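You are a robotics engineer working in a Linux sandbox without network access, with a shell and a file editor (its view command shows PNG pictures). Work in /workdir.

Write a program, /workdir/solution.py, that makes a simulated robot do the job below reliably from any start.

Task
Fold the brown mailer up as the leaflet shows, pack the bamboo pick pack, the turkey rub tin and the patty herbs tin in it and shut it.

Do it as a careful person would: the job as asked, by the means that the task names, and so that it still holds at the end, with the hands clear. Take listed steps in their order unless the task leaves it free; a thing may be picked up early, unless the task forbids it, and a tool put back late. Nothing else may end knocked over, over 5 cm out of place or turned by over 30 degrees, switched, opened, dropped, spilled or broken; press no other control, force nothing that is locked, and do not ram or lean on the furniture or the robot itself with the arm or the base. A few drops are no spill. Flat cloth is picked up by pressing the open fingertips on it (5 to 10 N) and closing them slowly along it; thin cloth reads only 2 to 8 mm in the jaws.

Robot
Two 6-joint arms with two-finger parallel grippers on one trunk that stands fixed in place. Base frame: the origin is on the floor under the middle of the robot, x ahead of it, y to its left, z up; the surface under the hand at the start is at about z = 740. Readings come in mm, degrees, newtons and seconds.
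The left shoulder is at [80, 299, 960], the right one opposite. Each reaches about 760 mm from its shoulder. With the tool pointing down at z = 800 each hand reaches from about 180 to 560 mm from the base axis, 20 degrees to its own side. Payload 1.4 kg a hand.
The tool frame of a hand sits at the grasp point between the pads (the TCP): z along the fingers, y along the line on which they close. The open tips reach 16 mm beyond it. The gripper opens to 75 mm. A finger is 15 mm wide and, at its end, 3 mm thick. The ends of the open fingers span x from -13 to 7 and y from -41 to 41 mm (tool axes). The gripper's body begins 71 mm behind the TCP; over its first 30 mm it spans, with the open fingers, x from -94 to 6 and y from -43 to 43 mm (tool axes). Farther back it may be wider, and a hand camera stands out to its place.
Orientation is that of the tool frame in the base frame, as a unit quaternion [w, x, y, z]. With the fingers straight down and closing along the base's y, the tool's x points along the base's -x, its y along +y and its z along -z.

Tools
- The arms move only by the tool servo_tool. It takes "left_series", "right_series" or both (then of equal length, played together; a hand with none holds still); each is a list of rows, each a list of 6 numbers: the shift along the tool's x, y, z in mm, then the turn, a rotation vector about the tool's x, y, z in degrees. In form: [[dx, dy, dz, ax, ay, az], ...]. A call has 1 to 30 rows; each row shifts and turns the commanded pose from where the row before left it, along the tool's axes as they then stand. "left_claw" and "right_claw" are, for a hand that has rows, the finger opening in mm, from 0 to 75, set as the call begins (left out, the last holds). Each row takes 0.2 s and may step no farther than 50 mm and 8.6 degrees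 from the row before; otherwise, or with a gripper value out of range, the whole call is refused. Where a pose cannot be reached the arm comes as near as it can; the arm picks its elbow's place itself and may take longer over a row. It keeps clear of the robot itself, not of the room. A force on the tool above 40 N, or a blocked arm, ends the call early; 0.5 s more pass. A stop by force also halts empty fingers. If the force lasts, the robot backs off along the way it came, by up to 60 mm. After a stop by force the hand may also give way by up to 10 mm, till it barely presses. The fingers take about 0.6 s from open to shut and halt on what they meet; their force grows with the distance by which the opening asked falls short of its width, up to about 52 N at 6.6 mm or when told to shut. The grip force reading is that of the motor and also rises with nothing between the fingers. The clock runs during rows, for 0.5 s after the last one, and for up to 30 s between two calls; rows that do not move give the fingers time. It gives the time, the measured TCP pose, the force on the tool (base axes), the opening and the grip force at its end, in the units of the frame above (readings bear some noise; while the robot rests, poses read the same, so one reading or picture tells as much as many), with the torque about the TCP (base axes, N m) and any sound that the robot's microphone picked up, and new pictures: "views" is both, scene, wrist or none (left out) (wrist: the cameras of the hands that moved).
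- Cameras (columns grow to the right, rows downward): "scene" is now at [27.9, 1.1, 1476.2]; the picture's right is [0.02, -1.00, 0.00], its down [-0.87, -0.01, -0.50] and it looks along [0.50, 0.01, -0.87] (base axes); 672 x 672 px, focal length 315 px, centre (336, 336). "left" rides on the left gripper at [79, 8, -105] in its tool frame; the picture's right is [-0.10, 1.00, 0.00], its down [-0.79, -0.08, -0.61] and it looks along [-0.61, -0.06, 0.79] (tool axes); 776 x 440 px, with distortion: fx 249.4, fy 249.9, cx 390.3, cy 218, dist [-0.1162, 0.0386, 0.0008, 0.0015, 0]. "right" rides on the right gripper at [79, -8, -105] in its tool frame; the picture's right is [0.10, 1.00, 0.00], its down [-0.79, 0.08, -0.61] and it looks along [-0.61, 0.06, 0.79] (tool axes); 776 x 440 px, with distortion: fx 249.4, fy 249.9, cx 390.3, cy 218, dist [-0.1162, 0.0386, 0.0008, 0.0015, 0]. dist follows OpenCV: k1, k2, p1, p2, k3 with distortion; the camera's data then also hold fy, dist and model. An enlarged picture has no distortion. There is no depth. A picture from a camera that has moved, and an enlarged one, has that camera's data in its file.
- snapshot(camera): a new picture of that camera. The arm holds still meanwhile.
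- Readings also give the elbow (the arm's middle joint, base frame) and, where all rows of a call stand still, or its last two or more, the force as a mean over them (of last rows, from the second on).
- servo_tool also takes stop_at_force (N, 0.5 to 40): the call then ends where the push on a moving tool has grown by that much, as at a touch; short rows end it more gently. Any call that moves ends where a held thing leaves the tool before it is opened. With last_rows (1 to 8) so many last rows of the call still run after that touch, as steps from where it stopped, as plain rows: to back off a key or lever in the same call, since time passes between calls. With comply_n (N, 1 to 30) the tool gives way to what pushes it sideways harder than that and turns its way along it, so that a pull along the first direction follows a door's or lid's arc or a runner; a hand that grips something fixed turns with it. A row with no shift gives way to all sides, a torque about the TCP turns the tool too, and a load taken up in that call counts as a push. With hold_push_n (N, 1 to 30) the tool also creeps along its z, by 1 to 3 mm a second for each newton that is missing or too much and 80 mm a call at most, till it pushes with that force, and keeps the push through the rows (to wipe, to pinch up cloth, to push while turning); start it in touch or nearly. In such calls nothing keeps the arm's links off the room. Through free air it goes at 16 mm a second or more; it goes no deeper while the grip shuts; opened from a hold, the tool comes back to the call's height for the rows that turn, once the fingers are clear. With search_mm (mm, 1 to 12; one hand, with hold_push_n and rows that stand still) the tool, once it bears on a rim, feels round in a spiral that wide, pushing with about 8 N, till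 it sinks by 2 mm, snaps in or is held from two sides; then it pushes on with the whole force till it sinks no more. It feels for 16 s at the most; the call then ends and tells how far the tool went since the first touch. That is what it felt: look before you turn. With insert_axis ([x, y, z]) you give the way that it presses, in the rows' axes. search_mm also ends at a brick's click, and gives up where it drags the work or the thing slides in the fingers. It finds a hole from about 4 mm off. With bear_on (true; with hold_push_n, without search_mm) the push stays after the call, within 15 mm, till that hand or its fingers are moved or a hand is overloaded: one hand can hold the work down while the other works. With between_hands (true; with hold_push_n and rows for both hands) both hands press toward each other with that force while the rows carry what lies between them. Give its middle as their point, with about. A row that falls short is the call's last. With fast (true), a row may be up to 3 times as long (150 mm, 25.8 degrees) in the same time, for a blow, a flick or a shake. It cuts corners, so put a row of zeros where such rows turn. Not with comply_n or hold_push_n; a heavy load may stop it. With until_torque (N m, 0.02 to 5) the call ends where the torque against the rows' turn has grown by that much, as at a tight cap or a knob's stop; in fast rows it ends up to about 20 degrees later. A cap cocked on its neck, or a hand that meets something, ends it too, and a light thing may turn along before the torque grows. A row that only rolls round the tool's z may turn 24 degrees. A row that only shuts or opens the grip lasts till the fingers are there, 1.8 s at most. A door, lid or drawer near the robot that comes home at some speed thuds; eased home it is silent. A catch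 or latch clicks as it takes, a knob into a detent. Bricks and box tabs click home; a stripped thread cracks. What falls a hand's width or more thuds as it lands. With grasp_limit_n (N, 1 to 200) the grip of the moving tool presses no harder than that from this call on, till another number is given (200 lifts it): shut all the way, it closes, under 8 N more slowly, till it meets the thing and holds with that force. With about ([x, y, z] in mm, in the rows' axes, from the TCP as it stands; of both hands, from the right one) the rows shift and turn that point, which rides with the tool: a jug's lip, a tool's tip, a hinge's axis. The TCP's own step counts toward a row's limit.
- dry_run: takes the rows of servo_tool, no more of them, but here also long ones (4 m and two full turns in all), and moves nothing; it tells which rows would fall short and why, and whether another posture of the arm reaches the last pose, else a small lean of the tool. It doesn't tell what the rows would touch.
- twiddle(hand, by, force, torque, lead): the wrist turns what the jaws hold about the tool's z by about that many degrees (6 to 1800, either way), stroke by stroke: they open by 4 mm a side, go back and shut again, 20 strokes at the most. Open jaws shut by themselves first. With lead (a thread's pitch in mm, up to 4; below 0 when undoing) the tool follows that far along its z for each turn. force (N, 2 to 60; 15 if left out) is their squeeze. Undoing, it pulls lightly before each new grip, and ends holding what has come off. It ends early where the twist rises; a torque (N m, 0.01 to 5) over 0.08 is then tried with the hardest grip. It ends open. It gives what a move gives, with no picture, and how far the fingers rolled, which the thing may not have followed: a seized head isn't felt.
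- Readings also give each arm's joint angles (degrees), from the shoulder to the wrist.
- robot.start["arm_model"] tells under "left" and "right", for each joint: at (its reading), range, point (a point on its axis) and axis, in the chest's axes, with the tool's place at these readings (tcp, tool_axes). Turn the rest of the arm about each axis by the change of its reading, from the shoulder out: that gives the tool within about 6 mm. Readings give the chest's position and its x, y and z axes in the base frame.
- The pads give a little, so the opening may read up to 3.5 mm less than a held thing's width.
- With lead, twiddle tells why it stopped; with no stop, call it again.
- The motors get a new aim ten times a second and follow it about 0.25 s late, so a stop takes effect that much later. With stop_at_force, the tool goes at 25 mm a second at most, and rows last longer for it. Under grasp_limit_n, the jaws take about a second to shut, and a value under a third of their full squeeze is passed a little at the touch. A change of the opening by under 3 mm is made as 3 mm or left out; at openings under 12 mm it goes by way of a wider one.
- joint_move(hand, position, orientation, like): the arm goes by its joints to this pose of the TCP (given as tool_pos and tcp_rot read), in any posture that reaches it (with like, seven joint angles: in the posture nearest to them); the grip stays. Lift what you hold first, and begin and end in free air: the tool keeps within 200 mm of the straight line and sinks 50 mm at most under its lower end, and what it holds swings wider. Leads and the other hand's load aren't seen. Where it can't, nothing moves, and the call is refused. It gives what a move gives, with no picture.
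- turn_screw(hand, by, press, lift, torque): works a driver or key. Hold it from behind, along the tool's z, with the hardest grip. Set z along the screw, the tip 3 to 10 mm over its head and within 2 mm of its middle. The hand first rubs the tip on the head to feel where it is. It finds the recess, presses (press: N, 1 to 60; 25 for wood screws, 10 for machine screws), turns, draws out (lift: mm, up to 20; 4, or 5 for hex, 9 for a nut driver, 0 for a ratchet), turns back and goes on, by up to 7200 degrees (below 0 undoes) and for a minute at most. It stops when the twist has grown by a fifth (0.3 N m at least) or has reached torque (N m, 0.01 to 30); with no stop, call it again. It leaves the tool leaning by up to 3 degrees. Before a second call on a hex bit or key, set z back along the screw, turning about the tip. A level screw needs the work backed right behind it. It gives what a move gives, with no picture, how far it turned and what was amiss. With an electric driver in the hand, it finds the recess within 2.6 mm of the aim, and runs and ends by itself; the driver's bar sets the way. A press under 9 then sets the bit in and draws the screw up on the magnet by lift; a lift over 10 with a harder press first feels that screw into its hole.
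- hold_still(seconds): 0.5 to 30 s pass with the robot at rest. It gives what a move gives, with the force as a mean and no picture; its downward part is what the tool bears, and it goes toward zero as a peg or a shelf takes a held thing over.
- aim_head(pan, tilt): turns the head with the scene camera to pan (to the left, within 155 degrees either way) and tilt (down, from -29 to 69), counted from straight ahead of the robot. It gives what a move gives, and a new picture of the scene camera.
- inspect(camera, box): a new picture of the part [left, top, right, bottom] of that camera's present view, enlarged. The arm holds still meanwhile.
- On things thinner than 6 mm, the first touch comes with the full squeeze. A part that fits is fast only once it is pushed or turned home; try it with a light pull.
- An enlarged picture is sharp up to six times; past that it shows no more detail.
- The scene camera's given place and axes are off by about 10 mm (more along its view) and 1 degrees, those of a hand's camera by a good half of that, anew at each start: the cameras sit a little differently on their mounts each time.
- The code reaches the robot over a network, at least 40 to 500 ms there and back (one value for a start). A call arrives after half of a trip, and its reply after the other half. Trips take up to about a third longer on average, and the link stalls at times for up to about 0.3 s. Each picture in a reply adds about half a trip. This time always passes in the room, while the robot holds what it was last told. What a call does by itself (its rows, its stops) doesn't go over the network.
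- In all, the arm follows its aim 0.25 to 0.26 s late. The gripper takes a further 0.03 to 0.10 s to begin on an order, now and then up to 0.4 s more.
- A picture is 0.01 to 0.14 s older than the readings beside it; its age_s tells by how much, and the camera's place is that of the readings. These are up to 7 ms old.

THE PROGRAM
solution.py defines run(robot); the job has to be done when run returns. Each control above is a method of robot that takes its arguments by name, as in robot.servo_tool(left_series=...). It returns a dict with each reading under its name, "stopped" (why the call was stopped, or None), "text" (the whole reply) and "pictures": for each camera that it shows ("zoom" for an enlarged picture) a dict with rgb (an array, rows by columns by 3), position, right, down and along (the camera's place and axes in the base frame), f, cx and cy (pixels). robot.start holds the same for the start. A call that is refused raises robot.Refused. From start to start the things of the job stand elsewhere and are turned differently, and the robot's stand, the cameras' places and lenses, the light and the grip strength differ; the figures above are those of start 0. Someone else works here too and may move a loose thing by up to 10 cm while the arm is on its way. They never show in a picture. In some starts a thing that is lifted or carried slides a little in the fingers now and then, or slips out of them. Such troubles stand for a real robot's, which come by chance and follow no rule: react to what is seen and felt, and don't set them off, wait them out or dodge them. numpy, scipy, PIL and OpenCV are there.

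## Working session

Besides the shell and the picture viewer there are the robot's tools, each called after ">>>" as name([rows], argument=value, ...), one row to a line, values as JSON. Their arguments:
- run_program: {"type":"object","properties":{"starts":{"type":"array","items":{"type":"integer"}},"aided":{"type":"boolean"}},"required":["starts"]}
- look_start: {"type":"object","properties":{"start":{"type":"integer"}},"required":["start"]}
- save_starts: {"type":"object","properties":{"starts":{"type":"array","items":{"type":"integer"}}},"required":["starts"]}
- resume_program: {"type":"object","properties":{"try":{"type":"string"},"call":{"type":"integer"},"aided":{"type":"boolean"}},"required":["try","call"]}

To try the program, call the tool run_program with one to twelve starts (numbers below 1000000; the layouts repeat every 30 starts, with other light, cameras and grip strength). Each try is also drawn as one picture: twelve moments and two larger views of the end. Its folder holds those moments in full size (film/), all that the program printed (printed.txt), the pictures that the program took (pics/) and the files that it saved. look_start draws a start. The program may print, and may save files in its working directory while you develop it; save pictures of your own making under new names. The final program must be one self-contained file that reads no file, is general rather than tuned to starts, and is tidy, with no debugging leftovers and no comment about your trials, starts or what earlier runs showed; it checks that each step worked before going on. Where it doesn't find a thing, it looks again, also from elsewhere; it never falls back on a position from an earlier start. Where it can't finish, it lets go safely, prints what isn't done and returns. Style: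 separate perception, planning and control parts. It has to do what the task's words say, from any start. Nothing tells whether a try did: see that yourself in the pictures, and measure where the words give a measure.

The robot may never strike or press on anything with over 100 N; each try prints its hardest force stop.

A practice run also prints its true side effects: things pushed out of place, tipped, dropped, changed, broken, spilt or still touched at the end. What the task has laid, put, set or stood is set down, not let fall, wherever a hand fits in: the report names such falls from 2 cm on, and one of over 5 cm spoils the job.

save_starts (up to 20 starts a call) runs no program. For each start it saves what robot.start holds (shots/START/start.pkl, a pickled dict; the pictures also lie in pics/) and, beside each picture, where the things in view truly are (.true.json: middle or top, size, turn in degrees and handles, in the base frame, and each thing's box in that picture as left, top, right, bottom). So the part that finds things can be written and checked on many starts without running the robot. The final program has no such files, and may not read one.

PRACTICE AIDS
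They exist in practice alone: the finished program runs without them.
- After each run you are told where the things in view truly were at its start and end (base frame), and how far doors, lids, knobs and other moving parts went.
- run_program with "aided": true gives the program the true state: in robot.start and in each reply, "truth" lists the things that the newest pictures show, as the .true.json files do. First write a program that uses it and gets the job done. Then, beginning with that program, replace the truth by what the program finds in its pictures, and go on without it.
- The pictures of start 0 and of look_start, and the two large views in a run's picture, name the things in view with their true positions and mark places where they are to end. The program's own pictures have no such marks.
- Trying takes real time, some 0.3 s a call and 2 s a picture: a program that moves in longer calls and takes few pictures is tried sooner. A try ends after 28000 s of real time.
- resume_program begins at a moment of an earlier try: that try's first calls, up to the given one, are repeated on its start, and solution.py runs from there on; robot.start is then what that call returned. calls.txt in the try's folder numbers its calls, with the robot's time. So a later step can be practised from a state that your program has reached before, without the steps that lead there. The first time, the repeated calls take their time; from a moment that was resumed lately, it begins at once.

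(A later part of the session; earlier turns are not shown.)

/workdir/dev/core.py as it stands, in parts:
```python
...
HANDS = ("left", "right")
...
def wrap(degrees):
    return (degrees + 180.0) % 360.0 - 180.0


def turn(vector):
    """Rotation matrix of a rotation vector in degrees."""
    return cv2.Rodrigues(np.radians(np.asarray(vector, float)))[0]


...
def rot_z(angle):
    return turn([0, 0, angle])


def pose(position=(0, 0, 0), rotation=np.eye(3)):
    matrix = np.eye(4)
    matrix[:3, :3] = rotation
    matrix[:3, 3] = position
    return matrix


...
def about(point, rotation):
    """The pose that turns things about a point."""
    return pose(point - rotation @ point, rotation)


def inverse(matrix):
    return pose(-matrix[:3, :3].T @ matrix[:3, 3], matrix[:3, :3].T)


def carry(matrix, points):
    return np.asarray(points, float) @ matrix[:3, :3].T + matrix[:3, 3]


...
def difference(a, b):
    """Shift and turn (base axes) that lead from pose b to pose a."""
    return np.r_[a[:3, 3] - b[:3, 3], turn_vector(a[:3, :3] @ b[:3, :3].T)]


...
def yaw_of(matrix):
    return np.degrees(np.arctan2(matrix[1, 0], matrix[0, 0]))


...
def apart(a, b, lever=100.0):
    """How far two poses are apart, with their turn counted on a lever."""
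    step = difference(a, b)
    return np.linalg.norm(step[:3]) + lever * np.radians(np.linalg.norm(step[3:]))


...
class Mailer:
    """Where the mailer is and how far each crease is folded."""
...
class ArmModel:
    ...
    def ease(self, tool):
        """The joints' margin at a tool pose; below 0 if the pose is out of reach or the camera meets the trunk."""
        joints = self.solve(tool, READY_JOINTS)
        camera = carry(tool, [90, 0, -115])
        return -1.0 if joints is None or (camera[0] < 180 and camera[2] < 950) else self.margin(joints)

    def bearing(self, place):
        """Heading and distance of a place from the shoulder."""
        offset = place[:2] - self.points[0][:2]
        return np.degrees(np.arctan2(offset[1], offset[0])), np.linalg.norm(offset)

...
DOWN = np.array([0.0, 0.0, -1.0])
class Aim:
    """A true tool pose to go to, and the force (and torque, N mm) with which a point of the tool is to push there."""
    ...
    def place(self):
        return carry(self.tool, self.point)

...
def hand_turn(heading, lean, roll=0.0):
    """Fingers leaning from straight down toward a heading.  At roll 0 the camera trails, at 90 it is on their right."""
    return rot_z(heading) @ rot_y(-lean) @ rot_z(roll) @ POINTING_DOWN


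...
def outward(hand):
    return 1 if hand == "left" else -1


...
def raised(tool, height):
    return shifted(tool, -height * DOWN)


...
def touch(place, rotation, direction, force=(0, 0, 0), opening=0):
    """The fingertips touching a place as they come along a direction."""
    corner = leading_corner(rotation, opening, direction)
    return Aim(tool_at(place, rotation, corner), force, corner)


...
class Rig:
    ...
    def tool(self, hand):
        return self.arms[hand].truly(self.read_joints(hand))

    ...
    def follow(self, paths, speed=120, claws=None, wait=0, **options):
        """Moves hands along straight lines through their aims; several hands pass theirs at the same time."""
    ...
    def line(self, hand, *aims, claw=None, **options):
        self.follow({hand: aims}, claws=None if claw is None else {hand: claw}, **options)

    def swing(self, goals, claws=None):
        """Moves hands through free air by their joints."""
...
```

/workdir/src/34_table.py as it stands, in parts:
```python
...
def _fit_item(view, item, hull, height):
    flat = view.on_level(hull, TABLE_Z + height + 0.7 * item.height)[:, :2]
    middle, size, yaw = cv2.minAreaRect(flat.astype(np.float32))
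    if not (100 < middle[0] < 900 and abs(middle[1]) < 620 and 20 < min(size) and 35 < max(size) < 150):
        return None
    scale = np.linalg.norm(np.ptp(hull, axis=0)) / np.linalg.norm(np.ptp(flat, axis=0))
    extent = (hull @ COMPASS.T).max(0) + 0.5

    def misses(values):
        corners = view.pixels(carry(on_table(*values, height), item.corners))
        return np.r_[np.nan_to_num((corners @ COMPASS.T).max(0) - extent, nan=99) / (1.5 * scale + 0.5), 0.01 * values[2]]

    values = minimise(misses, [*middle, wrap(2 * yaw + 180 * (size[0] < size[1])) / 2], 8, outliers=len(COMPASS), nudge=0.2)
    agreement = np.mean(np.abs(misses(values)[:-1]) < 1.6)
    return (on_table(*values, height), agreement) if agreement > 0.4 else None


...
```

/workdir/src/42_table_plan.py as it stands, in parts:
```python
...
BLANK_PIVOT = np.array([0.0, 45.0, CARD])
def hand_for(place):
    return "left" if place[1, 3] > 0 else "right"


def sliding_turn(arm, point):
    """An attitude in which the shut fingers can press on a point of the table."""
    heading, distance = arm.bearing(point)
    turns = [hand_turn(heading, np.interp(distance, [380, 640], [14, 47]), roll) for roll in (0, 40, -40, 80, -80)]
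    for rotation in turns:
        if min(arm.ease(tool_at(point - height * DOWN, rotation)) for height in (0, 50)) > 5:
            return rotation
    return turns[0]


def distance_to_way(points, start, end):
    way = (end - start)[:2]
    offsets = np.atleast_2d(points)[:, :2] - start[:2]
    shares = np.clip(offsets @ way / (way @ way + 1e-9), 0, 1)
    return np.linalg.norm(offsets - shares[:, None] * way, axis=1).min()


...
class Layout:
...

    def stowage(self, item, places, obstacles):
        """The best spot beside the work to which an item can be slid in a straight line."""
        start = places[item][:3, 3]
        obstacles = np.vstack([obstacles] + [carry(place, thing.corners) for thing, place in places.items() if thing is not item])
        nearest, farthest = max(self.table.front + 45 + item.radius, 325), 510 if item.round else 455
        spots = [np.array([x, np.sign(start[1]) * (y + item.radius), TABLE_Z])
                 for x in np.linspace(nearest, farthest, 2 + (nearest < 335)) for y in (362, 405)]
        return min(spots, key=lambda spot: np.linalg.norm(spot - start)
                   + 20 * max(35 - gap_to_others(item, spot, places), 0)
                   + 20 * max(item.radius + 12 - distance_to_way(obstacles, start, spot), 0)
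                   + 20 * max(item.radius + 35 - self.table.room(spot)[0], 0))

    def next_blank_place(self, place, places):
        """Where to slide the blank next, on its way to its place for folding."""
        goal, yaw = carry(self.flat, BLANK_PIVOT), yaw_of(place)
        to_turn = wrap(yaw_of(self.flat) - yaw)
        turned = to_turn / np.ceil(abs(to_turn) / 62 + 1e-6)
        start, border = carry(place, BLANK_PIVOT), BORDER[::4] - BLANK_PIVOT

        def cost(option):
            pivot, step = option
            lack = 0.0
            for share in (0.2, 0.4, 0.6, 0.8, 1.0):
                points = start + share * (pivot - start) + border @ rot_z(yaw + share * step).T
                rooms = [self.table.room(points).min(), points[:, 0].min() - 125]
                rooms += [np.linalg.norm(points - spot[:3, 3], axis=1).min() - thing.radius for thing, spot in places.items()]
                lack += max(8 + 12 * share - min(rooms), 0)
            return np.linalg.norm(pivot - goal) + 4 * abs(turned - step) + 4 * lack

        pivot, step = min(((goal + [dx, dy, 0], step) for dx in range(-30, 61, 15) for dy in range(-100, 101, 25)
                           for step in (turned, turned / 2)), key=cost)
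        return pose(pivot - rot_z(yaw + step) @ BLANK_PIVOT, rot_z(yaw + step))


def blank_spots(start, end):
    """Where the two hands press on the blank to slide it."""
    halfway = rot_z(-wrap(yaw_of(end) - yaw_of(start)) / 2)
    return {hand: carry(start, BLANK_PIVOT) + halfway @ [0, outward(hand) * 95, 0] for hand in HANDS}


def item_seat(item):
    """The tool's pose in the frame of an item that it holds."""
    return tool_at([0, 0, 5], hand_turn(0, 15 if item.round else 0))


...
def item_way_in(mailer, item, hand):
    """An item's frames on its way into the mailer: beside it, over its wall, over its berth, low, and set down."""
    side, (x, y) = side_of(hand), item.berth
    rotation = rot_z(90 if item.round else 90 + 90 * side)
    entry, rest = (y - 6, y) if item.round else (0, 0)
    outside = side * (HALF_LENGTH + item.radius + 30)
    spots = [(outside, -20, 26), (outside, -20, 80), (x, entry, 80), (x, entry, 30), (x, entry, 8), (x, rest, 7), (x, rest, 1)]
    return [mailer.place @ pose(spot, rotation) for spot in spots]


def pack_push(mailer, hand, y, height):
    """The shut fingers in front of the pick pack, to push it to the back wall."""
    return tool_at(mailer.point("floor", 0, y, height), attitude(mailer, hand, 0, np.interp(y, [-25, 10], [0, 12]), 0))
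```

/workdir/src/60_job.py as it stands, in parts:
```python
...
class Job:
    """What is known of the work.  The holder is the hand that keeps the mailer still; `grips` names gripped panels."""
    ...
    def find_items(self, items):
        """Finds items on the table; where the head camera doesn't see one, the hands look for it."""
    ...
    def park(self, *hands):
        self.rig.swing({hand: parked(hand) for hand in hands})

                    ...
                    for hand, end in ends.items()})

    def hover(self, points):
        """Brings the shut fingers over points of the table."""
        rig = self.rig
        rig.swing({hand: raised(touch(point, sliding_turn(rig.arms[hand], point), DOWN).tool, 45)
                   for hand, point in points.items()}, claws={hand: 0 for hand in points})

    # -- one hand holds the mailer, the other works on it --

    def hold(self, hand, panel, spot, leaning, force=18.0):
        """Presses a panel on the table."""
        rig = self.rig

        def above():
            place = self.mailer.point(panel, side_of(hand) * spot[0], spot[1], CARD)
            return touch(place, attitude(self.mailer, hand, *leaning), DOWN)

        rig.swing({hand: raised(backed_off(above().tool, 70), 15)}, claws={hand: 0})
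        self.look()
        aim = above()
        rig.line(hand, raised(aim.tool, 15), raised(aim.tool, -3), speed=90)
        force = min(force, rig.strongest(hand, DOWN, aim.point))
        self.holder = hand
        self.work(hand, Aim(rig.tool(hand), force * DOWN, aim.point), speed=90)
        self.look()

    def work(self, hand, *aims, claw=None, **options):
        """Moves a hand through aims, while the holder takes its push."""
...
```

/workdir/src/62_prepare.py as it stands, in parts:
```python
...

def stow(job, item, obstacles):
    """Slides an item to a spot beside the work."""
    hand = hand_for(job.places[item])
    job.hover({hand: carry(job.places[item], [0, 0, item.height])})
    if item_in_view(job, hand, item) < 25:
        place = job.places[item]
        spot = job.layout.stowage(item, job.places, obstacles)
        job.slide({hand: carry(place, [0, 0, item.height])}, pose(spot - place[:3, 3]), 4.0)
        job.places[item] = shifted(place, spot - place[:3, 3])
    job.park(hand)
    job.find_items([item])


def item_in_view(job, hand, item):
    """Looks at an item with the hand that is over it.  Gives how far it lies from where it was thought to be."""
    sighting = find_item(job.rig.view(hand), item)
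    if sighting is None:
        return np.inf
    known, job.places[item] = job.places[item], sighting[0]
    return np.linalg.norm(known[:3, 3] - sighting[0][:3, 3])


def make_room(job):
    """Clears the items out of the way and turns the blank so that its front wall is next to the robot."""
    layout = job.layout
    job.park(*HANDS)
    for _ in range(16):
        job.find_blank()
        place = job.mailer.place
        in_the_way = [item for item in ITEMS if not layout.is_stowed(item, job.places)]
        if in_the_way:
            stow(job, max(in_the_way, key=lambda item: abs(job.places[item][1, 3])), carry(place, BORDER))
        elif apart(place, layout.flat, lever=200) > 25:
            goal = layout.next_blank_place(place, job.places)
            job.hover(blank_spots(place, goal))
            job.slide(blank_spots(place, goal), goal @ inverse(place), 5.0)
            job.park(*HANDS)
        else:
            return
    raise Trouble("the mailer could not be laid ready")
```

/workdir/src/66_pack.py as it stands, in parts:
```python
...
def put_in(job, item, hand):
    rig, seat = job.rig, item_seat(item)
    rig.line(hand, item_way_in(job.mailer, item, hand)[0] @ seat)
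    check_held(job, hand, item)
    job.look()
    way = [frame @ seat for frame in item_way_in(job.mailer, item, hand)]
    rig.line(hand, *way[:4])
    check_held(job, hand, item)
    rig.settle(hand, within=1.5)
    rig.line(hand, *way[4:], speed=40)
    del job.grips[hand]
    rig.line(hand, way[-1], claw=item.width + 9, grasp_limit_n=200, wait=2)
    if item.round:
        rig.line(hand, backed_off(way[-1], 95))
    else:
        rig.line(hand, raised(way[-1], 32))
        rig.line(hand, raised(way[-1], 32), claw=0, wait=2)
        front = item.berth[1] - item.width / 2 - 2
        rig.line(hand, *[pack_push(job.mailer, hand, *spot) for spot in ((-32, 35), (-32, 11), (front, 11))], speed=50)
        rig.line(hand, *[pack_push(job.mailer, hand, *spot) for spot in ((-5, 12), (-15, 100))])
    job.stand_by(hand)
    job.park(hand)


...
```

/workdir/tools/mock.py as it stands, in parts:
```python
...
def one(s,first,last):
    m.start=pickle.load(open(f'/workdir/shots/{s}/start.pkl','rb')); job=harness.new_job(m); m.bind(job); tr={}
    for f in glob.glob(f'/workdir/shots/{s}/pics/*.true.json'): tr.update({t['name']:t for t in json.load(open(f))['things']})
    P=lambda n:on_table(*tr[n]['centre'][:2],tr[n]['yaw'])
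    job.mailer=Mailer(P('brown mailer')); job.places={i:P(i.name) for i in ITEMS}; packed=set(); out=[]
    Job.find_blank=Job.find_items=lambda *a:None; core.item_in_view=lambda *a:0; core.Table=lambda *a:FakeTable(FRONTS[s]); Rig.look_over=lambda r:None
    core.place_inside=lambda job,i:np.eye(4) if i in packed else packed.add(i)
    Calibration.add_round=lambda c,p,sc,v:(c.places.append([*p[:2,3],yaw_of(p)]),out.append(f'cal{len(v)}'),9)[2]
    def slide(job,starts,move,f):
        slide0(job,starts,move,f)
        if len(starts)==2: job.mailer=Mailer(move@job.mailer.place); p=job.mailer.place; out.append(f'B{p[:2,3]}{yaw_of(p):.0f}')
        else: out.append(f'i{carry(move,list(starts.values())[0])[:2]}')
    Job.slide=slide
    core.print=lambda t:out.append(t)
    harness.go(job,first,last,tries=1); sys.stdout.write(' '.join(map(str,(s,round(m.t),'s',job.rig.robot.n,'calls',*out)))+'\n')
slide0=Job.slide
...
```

View /tmp/a.png

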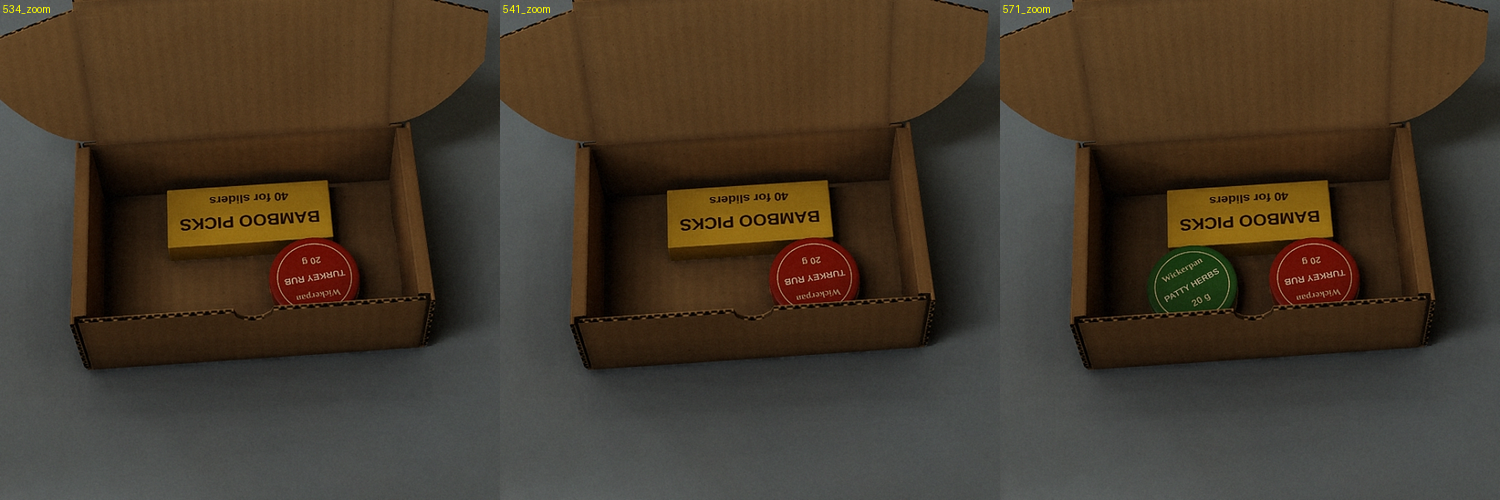

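```bash
cd /workdir; for s in 14 16; do grep LOOK runs/060_start$s/log.txt | awk '{print $1,$(NF-1),$NF}' | sed -n '1p;8p;16p;24p;32p;$p' | tr '\n' ';'; ls runs/060_start$s/pics/*.png | wc -l; done; du -sh runs/060_start14; df -h /workdir | tail -1
python3 - <<'E'
p='src/60_job.py'; s=open(p).read()
a=s.index('    def slide('); b=s.index('    # -- one hand holds')
s=s[:a]+'''    def hover(self, slides):
        """Brings the shut fingers over the starts of their slides."""
        self.rig.swing({hand: raised(slide.aim(0).tool, 45) for hand, slide in slides.items()}, claws=dict.fromkeys(slides, 0))

    def slide(self, slides, press=3.5):
        """Presses the shut fingers on a thing and slides it over the table."""
        rig = self.rig
        rig.follow({hand: [raised(slide.aim(0).tool, 7)] for hand, slide in slides.items()}, speed=80)
        rig.follow({hand: [raised(slide.aim(0).tool, -3), slide.aim(0, press)] for hand, slide in slides.items()}, speed=35)
        rig.follow({hand: [slide.aim(share, press, 0.55 * press) for share in (0.02, 0.25, 0.5, 0.75, 1)]
                    for hand, slide in slides.items()}, speed=80)
        for _ in range(5):
            ends = {hand: rig.goal[hand] for hand in slides}
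            misses = {hand: (end.place() - rig.point(hand, end.point)) * [1, 1, 0] for hand, end in ends.items()}
            if max(np.linalg.norm(miss) for miss in misses.values()) < 5:
                break
            rig.follow({hand: [Aim(end.tool, end.force + np.clip(0.09 * misses[hand], -1.2, 1.2), end.point)]
                        for hand, end in ends.items()}, speed=40)
        rig.follow({hand: [Aim(rig.tool(hand), press * DOWN, rig.goal[hand].point), rig.tool(hand), raised(rig.tool(hand), 50)]
                    for hand in slides})

'''+s[b:]
s=s.replace("rig.line(hand, raised(aim.tool, 15), raised(aim.tool, -3), speed=90)","rig.line(hand, raised(aim.tool, 8), speed=90)\n        rig.line(hand, raised(aim.tool, -3), speed=35)")
open(p,'w').write(s)

p='src/42_table_plan.py'; s=open(p).read()
a=s.index('def sliding_turn'); b=s.index('def distance_to_way')
s=s[:a]+'''class Slide:
    """The way of the shut fingers that press on a point of a thing while it moves about a middle."""

    def __init__(self, arm, start, move, middle):
        self.arm, self.start, self.middle = arm, start, middle
        self.step = difference(move @ pose(middle), pose(middle))
        for self.roll in (0, 40, -40, 80, -80, 0):
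            if min(arm.ease(raised(self.aim(share).tool, height)) for share in (0, 1) for height in (0, 50)) > 5:
                break

    def point(self, share):
        return carry(pose(share * self.step[:3]) @ about(self.middle, turn(share * self.step[3:])), self.start)

    def aim(self, share, press=0.0, pull=0.0):
        point = self.point(share)
        heading, distance = self.arm.bearing(point)
        onward = self.point(share + 0.01) - point
        return touch(point, hand_turn(heading, np.interp(distance, [380, 640], [14, 47]), self.roll), DOWN,
                     press * DOWN + pull * onward / (np.linalg.norm(onward) + 0.03))


'''+s[b:]
a=s.index('def blank_spots'); b=s.index('def item_seat')
s=s[:a]+'''def blank_slides(arms, start, end):
    """Both hands slide the blank, pressing on either side of its pivot."""
    halfway, pivot = rot_z(-wrap(yaw_of(end) - yaw_of(start)) / 2), carry(start, BLANK_PIVOT)
    return {hand: Slide(arms[hand], pivot + halfway @ [0, outward(hand) * 95, 0], end @ inverse(start), pivot) for hand in HANDS}


def item_slide(arm, item, place, spot):
    top = carry(place, [0, 0, item.height])
    return Slide(arm, top, pose(spot - place[:3, 3]), top)


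'''+s[b:]
s=s.replace('''    def next_blank_place''','''    def is_laid_ready(self, place):
        return np.all(np.abs(difference(place, self.flat)[[0, 1, 5]]) < [14, 25, 5])

    def next_blank_place''')
s=s.replace("item.radius + 30)","item.radius + 55)").replace("np.interp(y, [-25, 10], [0, 12])","np.interp(y, [-25, 16], [0, 18])")
open(p,'w').write(s)

p='src/62_prepare.py'; s=open(p).read()
a=s.index('def stow'); b=s.index('def item_in_view')
s=s[:a]+'''def stow(job, item, obstacles):
    """Slides an item to a spot beside the work."""
    hand, spot = hand_for(job.places[item]), job.layout.stowage(item, job.places, obstacles)
    job.hover({hand: item_slide(job.rig.arms[hand], item, job.places[item], spot)})
    if item_in_view(job, hand, item) < 15:
        job.slide({hand: item_slide(job.rig.arms[hand], item, job.places[item], spot)})
        job.places[item] = pose(spot)
    job.park(hand)
    job.find_items([item])


'''+s[b:]
s=s.replace('''        elif apart(place, layout.flat, lever=200) > 25:
            goal = layout.next_blank_place(place, job.places)
            job.hover(blank_spots(place, goal))
            job.slide(blank_spots(place, goal), goal @ inverse(place), 5.0)
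''','''        elif not layout.is_laid_ready(place):
            slides = blank_slides(job.rig.arms, place, layout.next_blank_place(place, job.places))
            job.hover(slides)
            job.slide(slides)
''')
open(p,'w').write(s)
p='src/66_pack.py'; s=open(p).read()
s=s.replace("front = item.berth[1] - item.width / 2 - 2","front = item.berth[1] - item.width / 2 + 2")
open(p,'w').write(s)
p='src/34_table.py'; s=open(p).read()
s=s.replace("if agreement > 0.4 else None","if agreement > 0.25 else None")
open(p,'w').write(s)
p='tools/mock.py'; s=open(p).read()
a=s.index('    def slide('); b=s.index('    Job.slide=slide')
s=s[:a]+'''    def slide(job,sl):
        slide0(job,sl); x=list(sl.values())[0]
        if len(sl)==2: job.mailer=Mailer(pose(x.step[:3])@about(x.middle,turn(x.step[3:]))@job.mailer.place); p=job.mailer.place; out.append(f'B{p[:2,3]}{yaw_of(p):.0f}')
        else: out.append(f'i{x.point(1)[:2]}')
'''+s[b:]
open(p,'w').write(s)
E
python3 tools/build.py; CHECK=1 CL=3 python3 tools/mock.py 0,2,14,23,26,29 0 2 | cut -c1-200; CHECK=1 CL=8 python3 tools/mock.py 14 0 11 | grep pack | cut -c1-200
```

```text
117 t=174 real=264;171 t=242 real=420;246 t=372 real=830;342 t=511 real=1235;419 t=600 real=1418;463 t=655 real=1584;182
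232 t=389 real=666;287 t=466 real=838;363 t=605 real=1301;464 t=760 real=1725;539 t=849 real=1863;593 t=925 real=2101;212
1.5G	runs/060_start14
/dev/vda        252G   16G   66G  20% /
FAILED 2 lay the mailer ready
0 248 s 127 calls cal12 i[ 325. -416.] i[325. 388.] B[364.  36.]-144 B[300.   0.]-90 B[315.   0.]-90 B[315.   0.]-90 B[315.   0.]-90 B[315.   0.]-90 B[315.   0.]-90 B[315.   0.]-90 B[315.   0.]-90 B[3
2 108 s 55 calls cal13 i[510. 388.] i[366. 388.] i[ 455. -416.] B[420.   0.]-90
14 104 s 53 calls cal12 i[510. 388.] i[426. 388.] i[ 455. -416.] B[425.   0.]-90
23 114 s 59 calls cal12 i[ 325. -416.] i[510. 388.] i[325. 388.] B[310.   0.]-90 B[340.   0.]-90
1 calibrate:1534>park:1439  JOINT=6[[-21.0, 0.0, 108.0, 72.0, 90.0, -21.0], [-22.0, 0.0, 107.0, 72.0, 90.0, -22.0]]
26 103 s 53 calls cal12 i[418. 388.] i[325. 388.] B[379. -27.]-53 B[370.   0.]-90
1 calibrate:1534>park:1439  JOINT=6[[-22.0, 0.0, 107.0, 72.0, 90.0, -22.0], [-21.0, 0.0, 107.0, 72.0, 90.0, -21.0]]
29 103 s 53 calls cal12 i[325. 388.] i[ 325. -416.] B[320.   0.]-90 B[350.  -0.]-90
211 pack:1934>put_in:1916 r:front=6f+
224 pack:1934>put_in:1909 l:rim+=7f- l:inner+=6f-
237 pack:1934>put_in:1909 l:rim-=7f+ l:inner-=6f+
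```

```bash
cd /workdir && ls && wc -l src/*.py dev/*.py tools/*.py && df -h . | tail -1
```

```text
dev
old
pics
runs
shots
solution.py
src
start0
tools
    19 src/00_head.py
   117 src/10_geometry.py
   113 src/20_mailer.py
    23 src/21_items.py
   113 src/22_arm.py
   108 src/30_camera.py
   178 src/32_blank.py
    63 src/34_table.py
   108 src/40_plan.py
   150 src/42_table_plan.py
   196 src/44_folds.py
   187 src/50_control.py
   151 src/60_job.py
    73 src/62_prepare.py
   250 src/64_fold.py
    91 src/66_pack.py
   103 src/68_shut.py
    49 src/70_run.py
    54 dev/card0.py
  2092 dev/core.py
    23 dev/exp_back.py
   118 dev/harness.py
    30 dev/kin.py
    45 dev/lib0.py
    64 dev/opt.py
   114 dev/steps.py
    80 dev/vis.py
     3 tools/build.py
    52 tools/mock.py
    40 tools/mock_check.py
    15 tools/mont.py
  4822 total
/dev/vda        252G   16G   66G  20% /
```

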